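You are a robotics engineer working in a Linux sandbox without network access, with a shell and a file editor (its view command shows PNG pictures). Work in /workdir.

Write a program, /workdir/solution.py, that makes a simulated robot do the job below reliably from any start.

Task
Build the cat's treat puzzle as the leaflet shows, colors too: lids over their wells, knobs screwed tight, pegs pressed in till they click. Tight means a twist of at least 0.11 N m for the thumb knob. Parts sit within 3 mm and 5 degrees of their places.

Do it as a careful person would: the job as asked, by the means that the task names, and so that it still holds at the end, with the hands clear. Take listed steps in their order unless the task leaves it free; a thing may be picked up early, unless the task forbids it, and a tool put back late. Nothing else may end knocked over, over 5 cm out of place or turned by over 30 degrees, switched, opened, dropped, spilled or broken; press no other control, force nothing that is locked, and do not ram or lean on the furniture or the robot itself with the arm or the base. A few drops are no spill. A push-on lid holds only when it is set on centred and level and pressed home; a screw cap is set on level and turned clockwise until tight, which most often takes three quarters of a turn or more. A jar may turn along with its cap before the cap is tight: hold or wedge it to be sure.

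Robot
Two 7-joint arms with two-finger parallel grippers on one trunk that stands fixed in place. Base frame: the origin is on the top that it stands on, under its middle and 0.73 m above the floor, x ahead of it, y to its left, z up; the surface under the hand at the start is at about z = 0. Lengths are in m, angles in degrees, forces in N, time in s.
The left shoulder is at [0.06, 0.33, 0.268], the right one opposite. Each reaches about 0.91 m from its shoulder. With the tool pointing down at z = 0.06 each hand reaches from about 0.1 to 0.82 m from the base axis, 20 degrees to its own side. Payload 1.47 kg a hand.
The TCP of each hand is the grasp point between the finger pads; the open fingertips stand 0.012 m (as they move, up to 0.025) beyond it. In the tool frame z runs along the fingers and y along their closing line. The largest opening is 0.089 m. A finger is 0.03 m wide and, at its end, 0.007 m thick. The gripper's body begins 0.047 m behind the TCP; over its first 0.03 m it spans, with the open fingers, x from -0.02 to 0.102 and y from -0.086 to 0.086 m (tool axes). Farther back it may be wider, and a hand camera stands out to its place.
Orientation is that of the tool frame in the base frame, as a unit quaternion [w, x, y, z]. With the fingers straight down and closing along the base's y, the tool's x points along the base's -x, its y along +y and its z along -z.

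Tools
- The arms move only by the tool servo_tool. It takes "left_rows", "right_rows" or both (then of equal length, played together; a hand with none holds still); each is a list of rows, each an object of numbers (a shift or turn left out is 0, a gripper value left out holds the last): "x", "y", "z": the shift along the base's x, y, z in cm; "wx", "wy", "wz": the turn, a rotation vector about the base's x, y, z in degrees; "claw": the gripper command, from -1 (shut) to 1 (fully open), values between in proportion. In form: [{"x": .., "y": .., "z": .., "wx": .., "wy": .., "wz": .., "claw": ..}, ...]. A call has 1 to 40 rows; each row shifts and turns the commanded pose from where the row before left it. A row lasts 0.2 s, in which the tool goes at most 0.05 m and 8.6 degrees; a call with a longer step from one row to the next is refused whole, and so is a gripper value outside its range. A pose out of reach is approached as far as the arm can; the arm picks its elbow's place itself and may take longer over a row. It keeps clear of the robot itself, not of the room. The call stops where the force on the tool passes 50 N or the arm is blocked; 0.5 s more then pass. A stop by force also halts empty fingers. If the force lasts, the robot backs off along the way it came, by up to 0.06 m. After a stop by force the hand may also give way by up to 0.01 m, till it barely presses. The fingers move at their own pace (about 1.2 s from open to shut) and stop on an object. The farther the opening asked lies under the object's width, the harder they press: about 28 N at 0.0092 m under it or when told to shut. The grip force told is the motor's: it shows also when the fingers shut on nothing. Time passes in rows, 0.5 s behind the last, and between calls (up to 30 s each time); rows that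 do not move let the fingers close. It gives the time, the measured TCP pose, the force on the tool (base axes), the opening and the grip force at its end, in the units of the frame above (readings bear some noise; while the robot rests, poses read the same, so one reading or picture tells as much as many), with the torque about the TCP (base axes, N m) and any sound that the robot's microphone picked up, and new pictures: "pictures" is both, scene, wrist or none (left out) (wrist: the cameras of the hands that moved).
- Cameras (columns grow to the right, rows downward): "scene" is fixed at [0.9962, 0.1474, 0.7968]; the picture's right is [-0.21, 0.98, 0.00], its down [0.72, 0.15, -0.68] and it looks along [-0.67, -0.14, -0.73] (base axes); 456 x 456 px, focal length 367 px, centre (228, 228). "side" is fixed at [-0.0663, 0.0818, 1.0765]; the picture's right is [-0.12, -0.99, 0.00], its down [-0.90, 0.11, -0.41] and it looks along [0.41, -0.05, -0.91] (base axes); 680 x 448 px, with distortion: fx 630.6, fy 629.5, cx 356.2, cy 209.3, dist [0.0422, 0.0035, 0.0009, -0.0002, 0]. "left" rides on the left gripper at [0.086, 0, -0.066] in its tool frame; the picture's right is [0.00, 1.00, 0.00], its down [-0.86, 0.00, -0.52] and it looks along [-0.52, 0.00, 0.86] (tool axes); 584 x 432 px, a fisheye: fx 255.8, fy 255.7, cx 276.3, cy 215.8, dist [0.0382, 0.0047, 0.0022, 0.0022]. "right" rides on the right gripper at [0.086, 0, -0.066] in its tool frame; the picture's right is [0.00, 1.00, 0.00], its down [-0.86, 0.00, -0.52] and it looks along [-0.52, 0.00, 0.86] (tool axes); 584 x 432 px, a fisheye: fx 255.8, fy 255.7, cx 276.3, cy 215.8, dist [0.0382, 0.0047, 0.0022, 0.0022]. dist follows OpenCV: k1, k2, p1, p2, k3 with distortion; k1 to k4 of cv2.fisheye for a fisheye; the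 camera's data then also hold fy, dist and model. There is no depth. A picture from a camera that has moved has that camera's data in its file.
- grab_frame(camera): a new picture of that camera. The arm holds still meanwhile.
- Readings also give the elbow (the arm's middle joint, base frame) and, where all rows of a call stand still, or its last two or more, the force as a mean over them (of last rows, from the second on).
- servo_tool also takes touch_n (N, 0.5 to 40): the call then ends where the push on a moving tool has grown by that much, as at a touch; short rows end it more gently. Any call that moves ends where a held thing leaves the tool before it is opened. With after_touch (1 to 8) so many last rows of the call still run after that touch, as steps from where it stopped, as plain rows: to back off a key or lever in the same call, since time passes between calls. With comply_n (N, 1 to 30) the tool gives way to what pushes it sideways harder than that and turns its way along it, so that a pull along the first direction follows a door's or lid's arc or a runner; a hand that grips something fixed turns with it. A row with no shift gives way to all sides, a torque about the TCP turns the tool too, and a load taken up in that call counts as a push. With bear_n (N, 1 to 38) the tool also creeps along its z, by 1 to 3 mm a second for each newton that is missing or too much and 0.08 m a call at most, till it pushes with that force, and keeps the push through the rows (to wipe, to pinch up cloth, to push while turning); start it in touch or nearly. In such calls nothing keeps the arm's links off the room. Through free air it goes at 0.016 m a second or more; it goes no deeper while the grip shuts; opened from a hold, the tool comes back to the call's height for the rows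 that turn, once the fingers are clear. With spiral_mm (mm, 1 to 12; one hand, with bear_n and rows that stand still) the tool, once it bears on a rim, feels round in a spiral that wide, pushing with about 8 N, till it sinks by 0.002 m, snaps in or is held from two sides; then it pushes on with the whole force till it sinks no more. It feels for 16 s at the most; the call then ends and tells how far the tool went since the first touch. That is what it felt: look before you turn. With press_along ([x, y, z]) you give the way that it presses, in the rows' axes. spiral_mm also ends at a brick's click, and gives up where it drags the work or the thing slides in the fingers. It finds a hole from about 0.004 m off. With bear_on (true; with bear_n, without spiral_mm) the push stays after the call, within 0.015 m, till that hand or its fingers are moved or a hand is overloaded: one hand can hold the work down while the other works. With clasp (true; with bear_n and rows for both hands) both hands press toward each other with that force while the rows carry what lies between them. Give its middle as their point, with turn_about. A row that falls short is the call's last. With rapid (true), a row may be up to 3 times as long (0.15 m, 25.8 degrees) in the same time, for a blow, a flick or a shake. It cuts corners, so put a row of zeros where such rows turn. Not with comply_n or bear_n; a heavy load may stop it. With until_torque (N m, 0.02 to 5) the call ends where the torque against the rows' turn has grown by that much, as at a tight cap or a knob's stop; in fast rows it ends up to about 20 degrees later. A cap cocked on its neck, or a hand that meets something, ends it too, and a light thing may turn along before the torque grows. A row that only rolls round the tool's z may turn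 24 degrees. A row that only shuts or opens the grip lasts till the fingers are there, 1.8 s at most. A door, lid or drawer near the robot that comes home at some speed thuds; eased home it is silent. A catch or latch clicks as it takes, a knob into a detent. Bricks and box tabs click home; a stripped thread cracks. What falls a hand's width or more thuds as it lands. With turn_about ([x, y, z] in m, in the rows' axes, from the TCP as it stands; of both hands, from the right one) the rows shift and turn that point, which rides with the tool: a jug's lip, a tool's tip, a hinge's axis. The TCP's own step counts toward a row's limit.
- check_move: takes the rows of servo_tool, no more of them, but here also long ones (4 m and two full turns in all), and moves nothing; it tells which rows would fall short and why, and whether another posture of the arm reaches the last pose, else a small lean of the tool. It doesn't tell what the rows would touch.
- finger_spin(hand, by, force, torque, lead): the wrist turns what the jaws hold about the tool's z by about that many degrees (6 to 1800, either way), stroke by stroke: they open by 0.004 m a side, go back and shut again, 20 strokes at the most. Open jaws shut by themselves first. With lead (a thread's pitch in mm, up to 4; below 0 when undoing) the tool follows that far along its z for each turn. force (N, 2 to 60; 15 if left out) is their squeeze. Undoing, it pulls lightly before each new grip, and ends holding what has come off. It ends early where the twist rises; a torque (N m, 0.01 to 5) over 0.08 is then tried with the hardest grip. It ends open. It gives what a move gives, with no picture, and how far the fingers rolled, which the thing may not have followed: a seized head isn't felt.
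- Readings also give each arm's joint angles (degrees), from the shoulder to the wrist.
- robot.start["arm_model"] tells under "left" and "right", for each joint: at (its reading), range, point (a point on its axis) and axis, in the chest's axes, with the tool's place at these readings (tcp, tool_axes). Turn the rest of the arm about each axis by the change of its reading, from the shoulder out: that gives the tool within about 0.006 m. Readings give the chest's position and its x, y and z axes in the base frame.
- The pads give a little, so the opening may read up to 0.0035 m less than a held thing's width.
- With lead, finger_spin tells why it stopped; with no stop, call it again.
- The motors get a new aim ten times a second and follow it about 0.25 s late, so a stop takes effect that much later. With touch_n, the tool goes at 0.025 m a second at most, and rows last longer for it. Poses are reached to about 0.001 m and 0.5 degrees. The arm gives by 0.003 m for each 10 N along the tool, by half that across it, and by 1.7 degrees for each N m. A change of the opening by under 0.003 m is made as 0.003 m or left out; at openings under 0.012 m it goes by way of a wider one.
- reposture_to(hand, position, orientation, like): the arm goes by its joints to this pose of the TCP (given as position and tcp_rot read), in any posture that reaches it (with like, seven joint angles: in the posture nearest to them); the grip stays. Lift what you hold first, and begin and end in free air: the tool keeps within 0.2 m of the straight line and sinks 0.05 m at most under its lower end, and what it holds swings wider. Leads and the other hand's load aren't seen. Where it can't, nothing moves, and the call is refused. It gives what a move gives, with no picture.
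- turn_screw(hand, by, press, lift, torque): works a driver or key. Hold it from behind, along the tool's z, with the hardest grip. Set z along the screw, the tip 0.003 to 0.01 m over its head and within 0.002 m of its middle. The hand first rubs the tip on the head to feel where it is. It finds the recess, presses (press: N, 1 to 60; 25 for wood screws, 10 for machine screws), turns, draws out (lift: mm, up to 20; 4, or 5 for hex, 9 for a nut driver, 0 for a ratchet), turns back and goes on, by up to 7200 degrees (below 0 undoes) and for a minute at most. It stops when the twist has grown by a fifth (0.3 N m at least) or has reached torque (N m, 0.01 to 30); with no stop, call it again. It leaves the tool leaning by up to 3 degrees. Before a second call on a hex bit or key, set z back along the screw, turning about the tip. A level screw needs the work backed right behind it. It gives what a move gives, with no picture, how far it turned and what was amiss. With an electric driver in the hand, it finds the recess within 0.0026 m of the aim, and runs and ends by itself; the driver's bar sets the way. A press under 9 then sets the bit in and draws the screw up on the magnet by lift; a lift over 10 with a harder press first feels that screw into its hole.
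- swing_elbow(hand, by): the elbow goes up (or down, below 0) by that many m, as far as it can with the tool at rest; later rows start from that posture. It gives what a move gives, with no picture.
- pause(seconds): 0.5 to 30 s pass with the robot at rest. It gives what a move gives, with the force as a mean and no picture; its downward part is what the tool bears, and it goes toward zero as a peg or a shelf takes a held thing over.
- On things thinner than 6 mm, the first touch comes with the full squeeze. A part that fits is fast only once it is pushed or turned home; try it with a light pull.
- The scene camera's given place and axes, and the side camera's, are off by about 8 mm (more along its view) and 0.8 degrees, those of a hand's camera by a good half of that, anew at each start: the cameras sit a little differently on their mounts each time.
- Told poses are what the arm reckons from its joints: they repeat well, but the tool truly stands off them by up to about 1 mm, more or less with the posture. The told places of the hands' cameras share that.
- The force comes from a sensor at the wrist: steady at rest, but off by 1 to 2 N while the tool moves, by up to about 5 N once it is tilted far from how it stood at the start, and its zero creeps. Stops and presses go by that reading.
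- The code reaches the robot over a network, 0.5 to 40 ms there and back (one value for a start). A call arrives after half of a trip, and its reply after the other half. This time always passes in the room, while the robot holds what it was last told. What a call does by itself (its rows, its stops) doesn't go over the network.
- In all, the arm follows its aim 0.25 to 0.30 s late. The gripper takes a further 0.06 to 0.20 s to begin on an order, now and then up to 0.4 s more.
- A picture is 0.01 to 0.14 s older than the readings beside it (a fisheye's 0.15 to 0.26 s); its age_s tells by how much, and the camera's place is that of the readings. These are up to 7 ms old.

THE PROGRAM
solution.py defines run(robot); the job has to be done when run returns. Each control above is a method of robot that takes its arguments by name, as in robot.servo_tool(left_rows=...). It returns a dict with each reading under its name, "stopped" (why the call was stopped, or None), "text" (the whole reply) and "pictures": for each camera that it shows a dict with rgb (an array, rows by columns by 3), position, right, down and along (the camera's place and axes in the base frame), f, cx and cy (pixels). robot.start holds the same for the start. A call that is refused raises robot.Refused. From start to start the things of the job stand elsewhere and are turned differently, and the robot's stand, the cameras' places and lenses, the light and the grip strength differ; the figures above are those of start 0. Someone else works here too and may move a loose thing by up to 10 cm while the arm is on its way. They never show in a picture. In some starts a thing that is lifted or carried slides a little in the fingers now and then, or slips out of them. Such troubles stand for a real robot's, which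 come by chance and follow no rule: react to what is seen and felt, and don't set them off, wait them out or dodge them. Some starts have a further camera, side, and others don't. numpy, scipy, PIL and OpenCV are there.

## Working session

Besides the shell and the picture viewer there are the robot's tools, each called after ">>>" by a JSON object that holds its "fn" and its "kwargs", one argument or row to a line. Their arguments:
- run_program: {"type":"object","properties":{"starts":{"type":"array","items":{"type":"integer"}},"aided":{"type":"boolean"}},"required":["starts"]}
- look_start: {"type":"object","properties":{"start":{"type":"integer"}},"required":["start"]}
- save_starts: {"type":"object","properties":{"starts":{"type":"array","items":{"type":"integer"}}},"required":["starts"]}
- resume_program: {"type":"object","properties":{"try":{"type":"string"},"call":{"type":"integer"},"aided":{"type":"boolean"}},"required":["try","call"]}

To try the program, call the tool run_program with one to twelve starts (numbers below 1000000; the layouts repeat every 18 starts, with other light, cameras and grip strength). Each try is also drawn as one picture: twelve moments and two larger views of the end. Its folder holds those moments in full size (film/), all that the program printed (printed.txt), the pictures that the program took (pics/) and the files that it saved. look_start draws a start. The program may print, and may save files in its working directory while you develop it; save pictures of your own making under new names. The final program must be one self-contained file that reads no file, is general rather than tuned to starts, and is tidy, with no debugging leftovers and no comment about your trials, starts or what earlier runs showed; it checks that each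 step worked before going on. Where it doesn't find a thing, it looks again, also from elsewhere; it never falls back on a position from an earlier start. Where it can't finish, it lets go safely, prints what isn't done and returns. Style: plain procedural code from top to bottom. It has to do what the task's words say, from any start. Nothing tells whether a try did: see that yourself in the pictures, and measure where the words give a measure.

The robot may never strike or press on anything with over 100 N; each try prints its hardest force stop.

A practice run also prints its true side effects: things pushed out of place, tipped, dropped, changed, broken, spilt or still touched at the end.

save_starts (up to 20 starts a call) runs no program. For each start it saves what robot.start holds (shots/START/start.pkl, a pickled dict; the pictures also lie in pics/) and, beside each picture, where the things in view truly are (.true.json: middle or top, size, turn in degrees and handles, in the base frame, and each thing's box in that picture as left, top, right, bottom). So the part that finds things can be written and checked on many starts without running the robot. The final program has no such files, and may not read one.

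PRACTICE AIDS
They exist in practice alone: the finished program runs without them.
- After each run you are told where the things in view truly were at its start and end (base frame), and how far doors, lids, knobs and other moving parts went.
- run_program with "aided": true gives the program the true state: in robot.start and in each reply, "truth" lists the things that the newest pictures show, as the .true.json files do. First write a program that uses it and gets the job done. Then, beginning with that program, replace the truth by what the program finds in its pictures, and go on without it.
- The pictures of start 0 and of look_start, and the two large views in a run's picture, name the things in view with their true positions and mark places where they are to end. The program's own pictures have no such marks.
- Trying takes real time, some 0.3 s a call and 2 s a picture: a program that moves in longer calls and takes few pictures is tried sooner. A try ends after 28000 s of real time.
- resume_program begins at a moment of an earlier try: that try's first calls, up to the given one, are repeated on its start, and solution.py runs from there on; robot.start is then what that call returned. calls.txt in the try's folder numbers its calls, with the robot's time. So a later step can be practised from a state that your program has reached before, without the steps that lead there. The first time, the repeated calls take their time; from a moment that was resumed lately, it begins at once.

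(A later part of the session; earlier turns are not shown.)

```bash
cd /workdir/w; cat src/10_arm.py src/20_cam.py
```

```text
# ---------------------------------------------------------------- arms

def command(name, **arguments):
    """Calls a control of the robot and keeps its readings."""
    reply = getattr(state["robot"], name)(**arguments)
    if "left_position" in reply:
        state["reading"] = reply
    return reply


def reading(hand, name):
    return np.array(state["reading"][f"{hand}_{name}"], float)


def tool_pose(hand):
    w, x, y, z = reading(hand, "tcp_rot")
    return reading(hand, "position") + state["offset"][hand], Rotation.from_quat([x, y, z, w]).as_matrix()


def opening_of(hand):
    return float(reading(hand, "width"))


def claw_for(opening):
    return float(np.clip(2 * opening / FULL_OPENING - 1, -1, 1))


def arm_at(hand, joints):
    """The tool's pose, and a point and the axis of each joint, for these joint angles."""
    model = state["robot"].start["arm_model"][hand]
    frame, points, axes = state["chest"], [], []
    for point, axis, angle in zip(model["point"], model["axis"], np.asarray(joints) - model["at"]):
        point, axis = np.array(point), unit(np.array(axis))
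        points.append(placed(frame, point))
        axes.append(frame[1] @ axis)
        rotation = turn(axis * angle)
        frame = chained(frame, (point - rotation @ point, rotation))
    return chained(frame, (np.array(model["tcp"]), np.array(model["tool_axes"]).T)), np.array(points), np.array(axes)


def joint_room(hand, joints):
    """Each joint's distance from the nearer end of its range."""
    limits = np.array(state["robot"].start["arm_model"][hand]["range"])
    return np.minimum(joints - limits[:, 0], limits[:, 1] - joints)


def joints_for(hand, pose, seed):
    """Joint angles near the seed that reach the pose, the last one wound into its range, or None."""
    joints = np.array(seed, float)
    for _ in range(40):
        tool, points, axes = arm_at(hand, joints)
        error = np.r_[pose[0] - tool[0], 0.25 * np.radians(turn_between(tool[1], pose[1]))]
        if np.linalg.norm(error) < 5e-4:
            joints[6] = wrapped(joints[6])
            return joints
        jacobian = np.c_[np.cross(axes, tool[0] - points), 0.25 * axes].T
        step = np.degrees(jacobian.T @ np.linalg.solve(jacobian @ jacobian.T + 2e-4 * np.eye(6), error))
        joints += step * min(1.0, 25.0 / np.abs(step).max())
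    return None


def easy_joints(hand, pose):
    """The posture with the elbow up that reaches the pose, or None."""
    shoulder = arm_at(hand, np.zeros(7))[1][0]
    wrist = placed(pose, [0, 0, -0.247])
    bearing = -SIDE[hand] * heading(wrist - shoulder)
    seed = np.array([bearing + 15, -10, -15, 130, 0, 60, 0.0])
    tool, _, axes = arm_at(hand, seed)
    x = tool[1].T @ pose[1][:, 0]
    seed[6] = np.sign(axes[6] @ tool[1][:, 2]) * heading(x)
    return joints_for(hand, pose, seed)


def as_row(shift, rotation):
    return dict(zip(("x", "y", "z", "wx", "wy", "wz"), map(float, np.r_[100 * shift, rotation])))


def rows_through(poses, step=0.03, swing=7.0, ease=True):
    """Rows along straight lines through the poses, slower at both ends of each line."""
    rows = []
    for start, end in zip(poses, poses[1:]):
        shift, rotation = end[0] - start[0], turn_between(start[1], end[1])
        count = int(np.ceil(max(np.linalg.norm(shift) / step, np.linalg.norm(rotation) / swing, 1e-6)))
        shares = np.r_[0.5, np.ones(count - 1), 0.5] if ease and count > 1 else np.ones(count)
        rows += [as_row(shift * share, rotation * share) for share in shares / shares.sum()]
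    return rows


def play(hand, rows, **options):
    """Runs any number of rows; tells why they stopped early, or None."""
    for first in range(0, len(rows), 40):
        stopped = command("servo_tool", **{f"{hand}_rows": rows[first:first + 40]}, **options)["stopped"]
        if stopped:
            return stopped
    return None


def move(hand, *poses, step=0.03, swing=7.0, opening=None, **options):
    rows = rows_through([tool_pose(hand), *poses], step, swing, ease="touch_n" not in options)
    if opening is not None:
        rows[0]["claw"] = claw_for(opening)
    return play(hand, rows, **options)


def settle(hand, pose):
    """Goes to a pose nearby and takes out what the arm misses it by."""
    for _ in range(3):
        if move(hand, pose, step=0.01, swing=4.0) or near(hand, pose, 0.0004, 0.4):
            break


def near(hand, pose, shift=0.004, rotation=2.0):
    here = tool_pose(hand)
    return np.linalg.norm(here[0] - pose[0]) < shift and np.linalg.norm(turn_between(here[1], pose[1])) < rotation


def backed(pose, distance):
    """The pose drawn back along the fingers."""
    return shifted(pose, -distance * pose[1][:, 2])


def set_opening(hand, opening):
    command("servo_tool", **{f"{hand}_rows": [{"claw": claw_for(opening)}]})


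def in_reach(hand, *poses):
    """Whether the arm, from its present posture, can follow straight lines through the poses."""
    rows = rows_through([tool_pose(hand), *poses], step=1.0, swing=90.0, ease=False)
    return "fall short" not in command("check_move", **{f"{hand}_rows": rows})["text"]


def winding(hand, start, end, joints):
    """Poses from start to end that turn the hand the way its last joint allows."""
    goal = joints_for(hand, end, joints)
    if goal is None:
        goal = easy_joints(hand, end)
    if goal is None:
        return [end]
    count = 1 + int(np.abs(goal - joints).max() / 100)
    between = [(start[0] + share * (end[0] - start[0]), arm_at(hand, joints + share * (goal - joints))[0][1])
               for share in np.arange(1, count) / count]
    return between + [end]


# ---------------------------------------------------------------- cameras

def as_view(hand, picture):
    """A hand camera's picture, with the camera's pose as told and the hands' poses and openings."""
    u, _, v = np.linalg.svd(np.array([picture["right"], picture["down"], picture["along"]]).T)
    view = dict(picture, hand=hand, told=(picture["position"] + state["offset"][hand], u @ v),
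                hands={name: (tool_pose(name), opening_of(name)) for name in HANDS})
    return mounted(view, state["mount"][hand])


def mounted(view, mount):
    """The view with its camera corrected by a shift and a turn in the camera's own axes."""
    return dict(view, pose=chained(view["told"], nudged((np.zeros(3), np.eye(3)), mount)))


def shoot(hand):
    command("pause", seconds=0.6)
    return as_view(hand, command("grab_frame", camera=hand)["pictures"][hand])


def fisheye_gain(view, angle):
    return np.polyval(np.r_[view["dist"][::-1], 1.0], angle ** 2)


def pixels_of(view, points):
    local = (np.asarray(points) - view["pose"][0]) @ view["pose"][1]
    radius = np.hypot(local[..., 0], local[..., 1]) + 1e-12
    angle = np.arctan2(radius, local[..., 2])
    scale = (angle * fisheye_gain(view, angle) / radius)[..., None]
    return local[..., :2] * scale * [view["f"], view["fy"]] + [view["cx"], view["cy"]]


def rays_of(view, pixels):
    flat = (np.asarray(pixels, float) - [view["cx"], view["cy"]]) / [view["f"], view["fy"]]
    radius = np.linalg.norm(flat, axis=-1, keepdims=True) + 1e-12
    angle = radius
    for _ in range(6):
        angle = radius / fisheye_gain(view, angle)
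    return np.concatenate([flat / radius * np.sin(angle), np.cos(angle)], -1) @ view["pose"][1].T


def points_at_height(view, pixels, z):
    rays = rays_of(view, pixels)
    return view["pose"][0] + rays * ((z - view["pose"][0][2]) / np.minimum(rays[..., 2:], -1e-3))


def paint_hull(mask, view, points, value=1):
    """Fills the outline of those points that lie before the camera."""
    points = points[unit(points - view["pose"][0]) @ view["pose"][1][:, 2] > 0.1]
    if len(points) > 2:
        cv2.fillConvexPoly(mask, cv2.convexHull(np.round(pixels_of(view, points)).astype(np.int32)), value)


def open_pixels(view, margin=3, parts=()):
    """The pixels inside the lens circle that neither the camera's own hand nor the given parts hide."""
    height, width = view["rgb"].shape[:2]
    rows, columns = np.mgrid[:height, :width]
    hidden = (np.hypot(columns - view["cx"], rows - view["cy"]) > 1.1 * view["f"]).astype(np.uint8)
    tool, opening = view["hands"][view["hand"]]
    for low, high in hand_boxes(opening)[:11]:
        paint_hull(hidden, view, placed(tool, box_points(low, high, 0.02)))
    for part in parts:
        for _, points in KINDS[part["kind"]]["pieces"]:
            paint_hull(hidden, view, placed(part["pose"], points))
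    hidden[[0, -1]] = 1
    hidden[:, [0, -1]] = 1
    return cv2.dilate(hidden, np.ones((2 * margin + 1,) * 2, np.uint8)) == 0


def sampled(image, pixels):
    """The image at these pixels, interpolated; 0 outside."""
    if not pixels.size:
        return np.zeros(pixels.shape[:-1] + image.shape[2:], np.float32)
    grid = pixels.astype(np.float32).reshape(len(pixels), -1, 2)
    values = cv2.remap(np.asarray(image, np.float32), grid, None, cv2.INTER_LINEAR)
    return values.reshape(pixels.shape[:-1] + image.shape[2:])


def edges_near(image, pixels, normals, reach):
    """Where the image rises most steeply along each normal, how steeply, and whether within reach."""
    offsets = np.arange(-reach - 0.5, reach + 0.51, 0.5)
    profile = sampled(image, pixels[:, None] + offsets[:, None] * normals[:, None])
    slope = profile[:, 2:] - profile[:, :-2]
    best = slope.argmax(1)
    inner = np.clip(best, 1, slope.shape[1] - 2)
    before, peak, after = (slope[np.arange(len(best)), inner + k] for k in (-1, 0, 1))
    fine = np.clip(0.5 * (before - after) / np.minimum(before - 2 * peak + after, -1e-9), -1, 1)
    return pixels + (offsets[inner + 1] + 0.5 * fine)[:, None] * normals, peak, best == inner


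def looking_at(target, distance, yaw, pitch):
    """The tool's pose that puts the target in the middle of its camera's picture."""
    rotation = pointing(yaw, pitch)
    return np.asarray(target) - rotation @ (CAMERA_IN_TOOL + distance * CAMERA_AXIS), rotation


# ---------------------------------------------------------------- wooden plates with holes: the base and the rack

def rim_of(centre, half, shape):
    """Points on the rim of an opening, and the directions from there onto the wood."""
    if shape == "round":
        outward = ring(1.0, count=24)
        return outward * half + [*centre, 0], outward
    half = np.r_[np.ones(2) * half, 0]
    sides = ring(1.0, count=4).round()
    along = np.linspace(-0.7, 0.7, 6) if half[1] < 0.05 else np.linspace(-0.85, 0.85, 18)
    points = [(side + s * np.cross(UP, side)) * half + [*centre, 0] for side in sides for s in along]
    return np.array(points), np.repeat(sides, len(along), 0)


def rims_of(plate):
    rims = [rim_of(*opening) for opening in plate[1]]
    points, outward = rim_of((0, 0), plate[0], "square")
    rims.append((points, -outward))
    return np.vstack([rim[0] for rim in rims]) + RIM_HEIGHT * UP, np.vstack([rim[1] for rim in rims])


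def wood_at(plate, xy):
    """1 where a point in the plane of the plate's top lies on its wood, else 0."""
    wood = (np.abs(xy) < plate[0]).all(-1)
    for centre, half, shape in plate[1]:
        wood &= np.linalg.norm(xy - centre, ord=2 if shape == "round" else np.inf, axis=-1) > half
    return wood.astype(np.float32)


def detail_of(image, weight, blur=6):
    """The image less its local mean, where it has weight."""
    mean = cv2.GaussianBlur(image * weight, (0, 0), blur) / (cv2.GaussianBlur(weight, (0, 0), blur) + 1e-3)
    return (image - mean) * weight


def match_plate(view, plate, centre, span, yaws, heights):
    """The pose at which the plate's pattern of holes best matches the picture, and how well."""
    cell = 0.002
    redness = np.log(view["rgb"][..., 0] + 12.0)
    usable = open_pixels(view, margin=10)
    reach = np.arange(-96, 97) * cell
    local = np.stack(np.meshgrid(reach, reach, indexing="ij"), -1)
    patterns = []
    for yaw in yaws:
        xy = local @ turn(0, 0, yaw)[:2, :2]
        patterns.append(detail_of(wood_at(plate, xy), (np.abs(xy) < plate[0] + 0.008).all(-1).astype(np.float32)))
    wide = np.arange(-96 - int(span / cell), 97 + int(span / cell)) * cell
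    best = (None, -1.0)
    for z in heights:
        grid = np.stack(np.meshgrid(centre[0] + wide, centre[1] + wide, [z], indexing="ij"), -1)[:, :, 0]
        pixels = pixels_of(view, grid)
        detail = np.tanh(3 * detail_of(sampled(redness, pixels), sampled(usable, pixels)))
        for yaw, pattern in zip(yaws, patterns):
            scores = cv2.matchTemplate(detail, pattern, cv2.TM_CCORR) / (pattern ** 2).sum()
            i, j = np.unravel_index(scores.argmax(), scores.shape)
            if scores[i, j] > best[1]:
                best = ((grid[i + 96, j + 96], turn(0, 0, yaw)), float(scores[i, j]))
    return best


def rim_edges(view, pose, rims, reach, usable):
    """The rim points that show as an edge in the picture: (points, their pixels, the edges' normals)."""
    points, outward = rims
    pixels = pixels_of(view, placed(pose, points))
    along = unit(pixels_of(view, placed(pose, points + 1e-4 * np.cross(outward, UP))) - pixels)
    normals = along[:, ::-1] * [1, -1]
    normals *= np.sign(((pixels_of(view, placed(pose, points + 1e-4 * outward)) - pixels) * normals).sum(1))[:, None]
    red = cv2.GaussianBlur(view["rgb"][..., 0].astype(np.float32), (0, 0), 0.7)
    found, slope, within = edges_near(red, pixels, normals, reach)
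    keep = within & (slope > 1 + 0.05 * sampled(red, found + 2 * normals)) & (sampled(usable, pixels) > 0.99)
    return points[keep], found[keep], normals[keep]


def rim_errors(view, pose, edges):
    points, found, normals = edges
    return ((pixels_of(view, placed(pose, points)) - found) * normals).sum(1)


def fit_rims(view, pose, rims, usable, reaches, stiffness):
    """Moves the pose till the rims lie on the picture's edges; gives it and the edges that agree."""
    change = np.zeros(6)
    for reach in reaches:
        edges = rim_edges(view, nudged(pose, change), rims, reach, usable)
        change = least_squares(lambda c: np.r_[rim_errors(view, nudged(pose, c), edges), c * stiffness], change,
                               loss="cauchy", f_scale=max(0.3, reach / 6), x_scale=1e-3, max_nfev=25).x
    pose = nudged(pose, change)
    agree = np.abs(rim_errors(view, pose, edges)) < 0.7
    return pose, tuple(part[agree] for part in edges)


def fit_mount(hand, sightings):
    """Solves for the camera's place on its hand, and for the base's pose as this arm reckons it."""
    def errors(values):
        pose = nudged(state["base"], values[6:])
        misses = [rim_errors(mounted(view, values[:6]), pose, edges) for view, edges in sightings]
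        return np.concatenate(misses + [values[:6] * 20, values[9:11] * 1000])

    fit = least_squares(errors, np.zeros(12), loss="soft_l1", f_scale=0.3, x_scale=1e-3)
    state["mount"][hand] = fit.x[:6]
    return nudged(state["base"], fit.x[6:]), float(np.median(np.abs(fit.fun)))


def sight_base(view):
    """The base's rims in a picture from a camera that may not be calibrated yet, or None."""
    (position, rotation), yaw = state["base"], heading(state["base"][1][:, 0])
    pose, score = match_plate(view, BASE, position, 0.03, yaw + np.arange(-3, 3.1, 1.5),
                             position[2] + np.arange(-0.012, 0.0121, 0.004))
    pose, edges = fit_rims(view, pose, rims_of(BASE), open_pixels(view, margin=14), (6, 4, 3, 2), 10)
    return (pose, edges) if len(edges[0]) > 130 else None
```

```bash
cd /workdir/w; cat src/30_scene.py src/40_parts.py
```

```text
# ---------------------------------------------------------------- keeping clear of things

def solid(pose, centre, half, is_round=False):
    """A box, or a cylinder about z, with its middle at a point of the given frame."""
    return (placed(pose, np.array(centre, float)), pose[1]), np.array(half, float), is_round


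def distance_to(body, points):
    (position, rotation), half, is_round = body
    local = (points - position) @ rotation
    if is_round:
        over = np.c_[np.hypot(local[:, 0], local[:, 1]) - half[0], np.abs(local[:, 2]) - half[2]]
    else:
        over = np.abs(local) - half
    return np.linalg.norm(np.maximum(over, 0), axis=1) + np.minimum(over.max(1), 0)


def ground():
    """What parts may lie on: the table, the mat and the base."""
    return [solid(state["board"], (0, 0, -MAT_THICKNESS - 0.1), (3, 3, 0.1)),
            solid(state["board"], (0, 0, -0.05), (*MAT_HALF, 0.05)),
            solid(state["base"], (0, 0, -0.05), (*BASE[0], 0.05))]


def fixtures():
    """The racks, the leaflet, the gear beside the board, the camera pole and the arms' own columns."""
    board, room = state["board"], (np.zeros(3), np.eye(3))
    leaflet = chained(board, (LEAFLET_FOOT, turn(0, LEAFLET_LEAN, 0)))
    bodies = [solid(board, RACK_TOP - [0, 0, 0.02], (*RACK[0], 0.02)),
              solid(board, STAND_TOP - [0, 0, 0.02], (*STAND_HALF, 0.02)),
              solid(leaflet, (0.05, 0, 0.153), (0.05, 0.225, 0.155)),
              solid(board, (0.35, 0, 0.07), (0.05, 0.212, 0.09)),
              solid(board, (-0.17, 0.70, 0), (0.17, 0.25, 0.08)),
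              solid(board, (0.10, 0.85, 0), (0.15, 0.30, 0.25)),
              solid(board, (-0.08, -0.62, 0), (0.11, 0.14, 0.05)),
              solid(room, (0, 0, 0.4), (0.06, 0.06, 0.4), True)]
    bodies += [solid(state["base"], (*xy, 0.0125), (0.005, 0.005, 0.0125), True) for xy in STUDS]
    for hand in HANDS:
        x, y, z = state["shoulder"][hand]
        bodies += [solid(room, (x, y, 0), (0.065, 0.065, 0.02), True), solid(room, (x, y, 0), (0.048, 0.048, z), True),
                   solid(room, (x, y, z), (0.08, 0.08, 0.08), True)]
    return bodies


def solids_of(part):
    return [solid(part["pose"], *body) for body in KINDS[part["kind"]]["solids"]]


def obstacles(*ignored):
    """The fixtures and all parts that are not in a hand, but for the ignored ones."""
    skipped = [*ignored, *state["held"].values()]
    return fixtures() + [body for part in state["parts"] if not any(part is other for other in skipped)
                         for body in solids_of(part)]


def hand_solids(tool, opening):
    return [solid(tool, (low + high) / 2, np.abs(high - low) / 2) for low, high in hand_boxes(opening)]


def surroundings(hand, *ignored):
    """All that a hand has to keep clear of; till the parts are found, also wherever they might be."""
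    other = OTHER[hand]
    bodies = ground() + obstacles(*ignored) + hand_solids(tool_pose(other), opening_of(other))
    if other in state["held"]:
        bodies += solids_of(state["held"][other])
    if not state["surveyed"]:
        bodies.append(solid(state["board"], (0, 0, 0), (1, 1, TALLEST_LOOSE)))
    return bodies


@functools.lru_cache(maxsize=64)
def hand_points(opening):
    boxes = hand_boxes(opening)
    return np.vstack([box_points(low, high, 0.006 if k < 4 else 0.014 if k < 14 else 0.03)
                      for k, (low, high) in enumerate(boxes)])


def clearance(points, bodies, enough=0.05):
    """The least distance between the points and the bodies, up to what is enough."""
    low, high = points.min(0) - enough, points.max(0) + enough
    least = enough
    for body in bodies:
        extent = np.abs(body[0][1]) @ body[1]
        if (body[0][0] + extent > low).all() and (body[0][0] - extent < high).all():
            least = min(least, distance_to(body, points).min())
    return least


def moving_points(hand, opening=None):
    """The hand, as it is or opened this far, and what it holds, in the tool frame."""
    points = hand_points(opening_of(hand))
    if opening is not None:
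        points = np.vstack([points, hand_points(opening)])
    part = state["held"].get(hand)
    if part is not None:
        points = np.vstack([points, placed(part["grip"], KINDS[part["kind"]]["outline"])])
    return points


def along(poses, step=0.02, swing=10.0):
    """Closely spaced poses on the straight lines through the given ones."""
    for start, end in zip(poses, poses[1:]):
        shift, rotation = end[0] - start[0], turn_between(start[1], end[1])
        count = 1 + int(max(np.linalg.norm(shift) / step, np.linalg.norm(rotation) / swing))
        for share in np.arange(1, count + 1) / count:
            yield start[0] + share * shift, turn(share * rotation) @ start[1]


def route(hand, goal, opening):
    """The poses of the lowest clear way to the goal: up, over and down."""
    start, joints = tool_pose(hand), reading(hand, "joint angles")
    points, bodies = moving_points(hand, opening), surroundings(hand)
    needed = min(0.018, *(clearance(placed(pose, points), bodies) - 0.002 for pose in (start, goal)))
    lowest = max(start[0][2], goal[0][2])
    best = (-1.0, None)
    for height in (0.0, *np.arange(lowest, max(0.34, lowest + 0.01), 0.03)):
        first, last = (shifted(pose, UP * max(0.0, height - pose[0][2])) for pose in (start, goal))
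        poses = [first, *winding(hand, first, last, joints), goal]
        room = 1.0
        for pose in along([start, *poses]):
            room = min(room, clearance(placed(pose, points), bodies, 0.02))
            if room < min(needed, best[0]):
                break
        if room > best[0]:
            best = (room, poses)
        if room >= needed:
            break
    return best[1]


def travel(hand, goal, opening=None):
    """Takes the hand to the goal, clear of everything known; tells whether it got there."""
    loaded = hand in state["held"]
    move(hand, *route(hand, goal, opening), step=0.025 if loaded else 0.04, swing=7.0 if loaded else 8.0,
         opening=opening)
    return near(hand, goal)


def posture_room(hand, pose):
    """How far the tightest joint stays from its end at this pose, in the usual posture."""
    joints = easy_joints(hand, pose)
    return -90.0 if joints is None else float(joint_room(hand, joints).min())


def effort(hand, pose):
    """How far the arm's joints have to turn to get to the pose."""
    joints = easy_joints(hand, pose)
    return np.inf if joints is None else float(np.abs(joints - reading(hand, "joint angles")).max())


def park(hand):
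    """Takes the hand out of the other's way, to its own end of the board."""
    goal = (state["shoulder"][hand] * [1, 1, 0] + [0.36, 0.07 * SIDE[hand], 0.30], pointing(90 * SIDE[hand]))
    return near(hand, goal, 0.02, 10) or travel(hand, goal)


def hidden_from(position, target, bodies):
    sight = np.linspace(position, target + unit(position - target) * 0.015, 40)
    return clearance(sight, bodies, 0.01) < 0.003


def viewpoints(hand, target, distance, ignored=(), pitches=(-20, 0, 15), apart_from=None):
    """Clear poses from which the hand's camera sees the target, the handiest first."""
    points, bodies, screens = moving_points(hand), surroundings(hand), obstacles(*ignored)
    options = []
    for yaw, pitch in itertools.product(range(0, 360, 30), pitches):
        pose = looking_at(target, distance, yaw, pitch)
        camera = placed(pose, CAMERA_IN_TOOL)
        if clearance(placed(pose, points), bodies, 0.02) >= 0.02 and posture_room(hand, pose) > 8:
            cost = effort(hand, pose) + 300 * hidden_from(camera, np.asarray(target), screens)
            if apart_from is not None:
                cost += 0.5 * np.linalg.norm(turn_between(pose[1], apart_from[1]))
                cost += 4000 * max(0.0, 0.09 - np.linalg.norm(camera - placed(apart_from, CAMERA_IN_TOOL)))
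            options.append((cost, pose))
    return [pose for _, pose in sorted(options, key=lambda option: option[0])]


# ---------------------------------------------------------------- finding the base and the board

def find_base(views):
    """Sets the base's rough pose from the picture that shows it best; tells whether one does."""
    matches = [match_plate(view, BASE, (0.4, 0.0), 0.3, np.arange(0, 360, 4), [0.033]) for view in views]
    pose, score = max(matches, key=lambda match: match[1])
    state["base"] = pose
    state["board"] = shifted(pose, -UP * BASE_THICKNESS)
    return score > 0.4


def calibrate(hand):
    """Looks at the base from several sides to find where the hand's camera really sits.

    Gives the base's pose as this arm reckons it and the pictures, or None.
    """
    sightings = []
    tours = [(0, -22, 0.26), (50, 18, 0.27), (100, -25, 0.22), (170, -12, 0.25), (110, 20, 0.28), (60, -10, 0.22),
             (20, 5, 0.28), (140, -15, 0.28)]
    for yaw, pitch, distance in tours:
        yaw = SIDE[hand] * yaw + heading(state["base"][1][:, 0])
        if travel(hand, looking_at(state["base"][0], distance, yaw, pitch)):
            view = shoot(hand)
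            sighting = sight_base(view)
            if sighting is not None:
                sightings.append((view, sighting[1]))
        if len(sightings) >= 5:
            pose, error = fit_mount(hand, sightings)
            if error < 0.3:
                return pose, [mounted(view, state["mount"][hand]) for view, _ in sightings]
    return None


def find_board(hand):
    """Sets the board's pose from its peg rack; tells whether the rack was seen."""
    guess = placed(state["board"], RACK_TOP)
    yaw = heading(state["base"][1][:, 0])
    for distance in (0.26, 0.34):
        for pose in viewpoints(hand, guess, distance, pitches=(-20,))[:3]:
            if not travel(hand, pose):
                continue
            view = shoot(hand)
            rack, score = match_plate(view, RACK, guess, 0.12, yaw + np.arange(-30, 31, 2), [guess[2]])
            rack, edges = fit_rims(view, rack, rims_of(RACK), open_pixels(view), (4, 3, 2),
                                   np.array([0, 0, 3e3, 1e5, 1e5, 0]))
            if score > 0.4 and len(edges[0]) > 80:
                state["board"] = chained((rack[0] * [1, 1, 0] + guess * UP, rack[1]), (-RACK_TOP, np.eye(3)))
                return True
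    return False


def begin(robot):
    start = robot.start
    state.clear()
    state.update({"robot": robot, "reading": start, "parts": [], "held": {}, "surveyed": False,
                  "last seen": np.zeros(3),
                  "offset": {hand: np.zeros(3) for hand in HANDS},
                  "balance": {hand: (0.0, 0.0, 130.0) for hand in HANDS},
                  "mount": {hand: np.zeros(6) for hand in HANDS},
                  "chest": (np.array(start["chest position"]), np.array(start["chest axes"]).T)})
    state["shoulder"] = {hand: arm_at(hand, np.zeros(7))[1][0] for hand in HANDS}


# ---------------------------------------------------------------- seeing the parts

def mat_pixels(view):
    """Pixels that show the mat, but for the few on parts that lie there."""
    grid = box_points((*(0.015 - MAT_HALF), 0.001), (*(MAT_HALF - 0.015), 0.001), 0.01)
    points = placed(state["board"], grid)
    points = points[np.linalg.norm(points - view["pose"][0], axis=1) < 0.4]
    pixels = pixels_of(view, points[in_sight(view, points, ground()[2:] + fixtures()[:3])])
    return pixels[sampled(open_pixels(view), pixels) > 0.9]


def tints_of(view):
    """For each colour, how surely each pixel shows it (0 to 1). The blue mat sets the white balance."""
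    if "tints" not in view:
        smooth = cv2.GaussianBlur(view["rgb"].astype(np.float32), (0, 0), 0.8) + 3
        r, b, light = np.log(smooth[..., 0] / smooth[..., 1]), np.log(smooth[..., 2] / smooth[..., 1]), smooth.mean(2)
        mat = mat_pixels(view)
        if len(mat) > 300:
            state["balance"][view["hand"]] = (np.median(sampled(r, mat)) + 0.2, np.median(sampled(b, mat)) - 0.165,
                                              np.percentile(sampled(light, mat), 75))
        red_cast, blue_cast, level = state["balance"][view["hand"]]
        r, b, light = r - red_cast, b - blue_cast, light / level
        rules = {"teal": (-0.50 - r, 0.16 - abs(b)),
                 "green": (-0.14 - r, -0.23 - b),
                 "orange": (r - 0.40, -0.30 - b, r + 0.32 * b - 0.2, light - 0.3),
                 "red": (r - 0.42, b + 0.22, 0.42 - b),
                 "yellow": (-0.33 - r - b, r + 0.16, 0.02 - 0.32 * b - r, -0.28 - b),
                 "blue": (b - 0.25, -0.04 - r, b + 0.6 * r - 0.11),
                 "purple": (b - 0.2, r - 0.02, b - 0.7 * r),
                 "white": (0.1 - abs(r), 0.1 - abs(b), (light - 0.42) / 3),
                 "brown": (r - 0.1, 0.02 - b, 0.56 - r, 1.5 * (r + 0.6 * b - 0.07), (0.95 - light) / 3),
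                 "wood": (r - 0.04, -0.1 - b, 0.38 - r, b + 0.65)}
        view["tints"] = {name: np.clip(0.5 + 8 * np.minimum.reduce(rule), 0, 1) for name, rule in rules.items()}
        view["glare"] = np.clip((smooth.max(2) - 235) / 25, 0, 0.8)
        view["soft"] = cv2.GaussianBlur(view["rgb"].astype(np.float32), (0, 0), 0.6)
    return view["tints"]


def crosses(body, origin, points):
    """Whether the line of sight from the origin to each point passes through the body."""
    (position, rotation), half, is_round = body
    half = half - 0.0008
    start, ray = (origin - position) @ rotation, (points - origin) @ rotation + 1e-12
    first, second = (-half - start) / ray, (half - start) / ray
    enter, leave = np.minimum(first, second).max(1), np.maximum(first, second).min(1)
    if is_round:
        square = (ray[:, :2] ** 2).sum(1)
        middle = -(ray[:, :2] @ start[:2]) / square
        spread = np.sqrt(np.maximum(middle ** 2 - (start[:2] @ start[:2] - half[0] ** 2) / square, 0))
        enter, leave = np.maximum(enter, middle - spread), np.minimum(leave, middle + spread)
    return np.maximum(enter, 0) < np.minimum(leave, 1)


def screens_for(view, part):
    """What can stand between the camera and the part."""
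    origin, middle = view["pose"][0], middle_of(part)
    bodies = ground()[1:] + obstacles(part, *part.get("twins", ()))
    for hand, (tool, opening) in view["hands"].items():
        boxes = hand_solids(tool, opening + 0.002)[:11 if hand == view["hand"] else None]
        bodies += [(pose, half + 0.001, False) for pose, half, _ in boxes]
    sight = np.linspace(origin, middle, 16)
    return [body for body in bodies if distance_to(body, sight).min() < 0.07]


def in_sight(view, points, screens):
    pixels = pixels_of(view, points)
    seen = (np.linalg.norm(pixels - [view["cx"], view["cy"]], axis=1) < 1.1 * view["f"])
    seen &= ((pixels > 3) & (pixels < np.array(view["rgb"].shape[1::-1]) - 4)).all(1)
    for body in screens:
        seen &= ~crosses(body, view["pose"][0], points)
    return seen


def contour_of(view, part, screens):
    """The part's visible outlines and hole rims, as (colour, is a hole, points, outward normals)."""
    kind, pose = KINDS[part["kind"]], part["pose"]
    loops = [(colour, False, points) for colour, points in kind["pieces"]]
    if (view["pose"][0] - middle_of(part)) @ pose[1][:, 2] > 0.03:
        loops += [(None, True, ring(radius) + centre) for centre, radius in kind["holes"]]
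    screens = screens + solids_of(part)
    contour = []
    for colour, is_hole, points in loops:
        pixels = pixels_of(view, placed(pose, points))
        hull = cv2.convexHull(pixels.astype(np.float32), returnPoints=False)[:, 0]
        hull = np.r_[hull, hull[0]]
        length = np.r_[0, np.cumsum(np.linalg.norm(np.diff(pixels[hull], axis=0), axis=1))]
        stops = np.linspace(0, length[-1], int(np.clip(length[-1] / 3, 10, 90)), endpoint=False)
        here, ahead = (np.stack([np.interp(stops + s, length, points[hull, k]) for k in range(3)], -1)
                       for s in (0.1, 0.3))
        normals = unit(pixels_of(view, placed(pose, ahead)) - pixels_of(view, placed(pose, here)))[:, ::-1] * [1, -1]
        seen = in_sight(view, placed(pose, here), screens)
        contour.append((colour or part["colour"], is_hole, here[seen], normals[seen] * (-1 if is_hole else 1)))
    return [loop for loop in contour if len(loop[2])]


def edge_profiles(view, part, screens, offsets):
    """The contour's points, pixels and normals, and along each normal the slope and its trust as the part's edge."""
    tints, wider, found = tints_of(view), np.arange(offsets[0] - 2.5, offsets[-1] + 2.6, 0.5), []
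    for colour, is_hole, points, normals in contour_of(view, part, screens):
        pixels = pixels_of(view, placed(part["pose"], points))
        lines = pixels[:, None] + wider[:, None] * normals[:, None]
        shades = sampled(view["soft"], lines)
        tint = np.maximum(sampled(tints[colour], lines), sampled(view["glare"], lines) * (colour in GLOSSY))
        change = (shades[:, 2:] - shades[:, :-2])[:, 4:-4]
        slope = np.maximum(-change.sum(2), 0) / 1.7 if is_hole else np.linalg.norm(change, axis=2)
        contrast = np.tanh(slope / (3 + 0.1 * shades[:, 5:-5].mean(2)))
        inside, outside = np.maximum(tint[:, :-10], tint[:, 2:-8]), np.minimum(tint[:, 8:-2], tint[:, 10:])
        trust = contrast * (0.25 + 0.75 * inside) * (1 if is_hole else 1 - 0.6 * outside)
        found.append((points, pixels, normals, slope, trust))
    return [np.concatenate(column) for column in zip(*found)]


def common_shift(normals, trust, offsets):
    """How far along each normal the edge lies for that shift of the whole contour which suits most."""
    steps = np.arange(offsets[1], offsets[-1])
    shifts = np.stack(np.meshgrid(steps, steps), -1).reshape(-1, 2)
    shifts = shifts[np.linalg.norm(shifts, axis=1) <= offsets[-2]]
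    broad = cv2.GaussianBlur(trust.astype(np.float32), (13, 1), 2.0)
    columns = np.round(2 * (shifts @ normals.T - offsets[0])).astype(int)
    support = broad[np.arange(len(normals)), columns].sum(1) * (1 - 0.1 * (shifts ** 2).sum(1) / offsets[-1] ** 2)
    return normals @ shifts[support.argmax()]


def contour_edges(view, part, screens, reach):
    """For each contour point the best edge along its normal: (points, edge pixels, normals, trust)."""
    offsets = np.arange(-reach - 0.5, reach + 0.6, 0.5)
    profiles = edge_profiles(view, part, screens, offsets)
    if not profiles:
        return np.zeros((0, 3)), np.zeros((0, 2)), np.zeros((0, 2)), np.zeros(0)
    points, pixels, normals, slope, trust = profiles
    trust = trust * (slope >= np.roll(slope, 1, 1)) * (slope >= np.roll(slope, -1, 1))
    trust[:, [0, -1]] = 0
    expected = common_shift(normals, trust, offsets)[:, None] if reach > 3 else 0
    best = (trust * np.exp(-0.5 * ((offsets - expected) / 3) ** 2))[:, 1:-1].argmax(1) + 1
    rows = np.arange(len(best))
    before, peak, after = (slope[rows, best + k] for k in (-1, 0, 1))
    fine = np.clip(0.5 * (before - after) / np.minimum(before - 2 * peak + after, -1e-9), -1, 1)
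    return points, pixels + (offsets[best] + 0.5 * fine)[:, None] * normals, normals, trust[rows, best]


def middle_of(part):
    return placed(part["pose"], KINDS[part["kind"]]["middle"])


def fitted(part, views, reaches=(8, 5, 3, 2), slack=(0.02, 0.02, 0.02, 30, 30, 30), axes=np.eye(3)):
    """The part moved till its contour lies on the pictures' edges, with the share that does as its score.

    slack tells how far its middle may be off and it may be turned, along and about the given axes.
    """
    middle = KINDS[part["kind"]]["middle"]
    start = (middle_of(part), part["pose"][1])
    stiffness = 1.5 / np.r_[slack[:3], np.radians(slack[3:])]
    screens = [screens_for(view, part) for view in views]

    def pose_for(change):
        return chained(nudged(start, np.r_[axes @ change[:3], axes @ change[3:]]), (-middle, np.eye(3)))

    def misses(change):
        return np.concatenate([rim_errors(view, pose_for(change), found[:3]) for view, found in zip(views, edges)])

    change = np.zeros(6)
    for reach in reaches:
        edges = [contour_edges(view, dict(part, pose=pose_for(change)), bodies, reach)
                 for view, bodies in zip(views, screens)]
        trust = np.concatenate([found[3] for found in edges])
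        for _ in range(4):
            errors = misses(change)
            slopes = np.stack([(misses(change + step) - errors) / 1e-5 for step in 1e-5 * np.eye(6)], 1)
            weights = trust ** 2 / (1 + (errors / (0.25 * reach)) ** 2)
            change = change - np.linalg.solve(slopes.T @ (weights[:, None] * slopes) + np.diag(stiffness ** 2),
                                              slopes.T @ (weights * errors) + stiffness ** 2 * change)
    agree = trust * np.exp(-0.5 * misses(change) ** 2)
    scores = [share.sum() / (len(share) + 10) for share in np.split(agree, np.cumsum([len(e[3]) for e in edges])[:-1])]
    return dict(part, pose=pose_for(change), score=float(agree.sum() / (len(agree) + 10)), scores=scores)


def turned(part, rotation):
    """The part turned about its middle, in its own axes."""
    middle = KINDS[part["kind"]]["middle"]
    return dict(part, pose=chained(part["pose"], (middle - rotation @ middle, rotation)))


def best_fit(part, views):
    """The best fit of the part and of those turns of it that look alike."""
    options = [part] + [turned(part, rotation) for rotation in KINDS[part["kind"]]["alike"]]
    return max((fitted(option, views, slack=(0.02, 0.02, 0.004, 10, 10, 30)) for option in options),
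               key=lambda fit: fit["score"])


def share_seen(view, part):
    points = placed(part["pose"], KINDS[part["kind"]]["outline"])
    return in_sight(view, points, screens_for(view, part)).mean()
```

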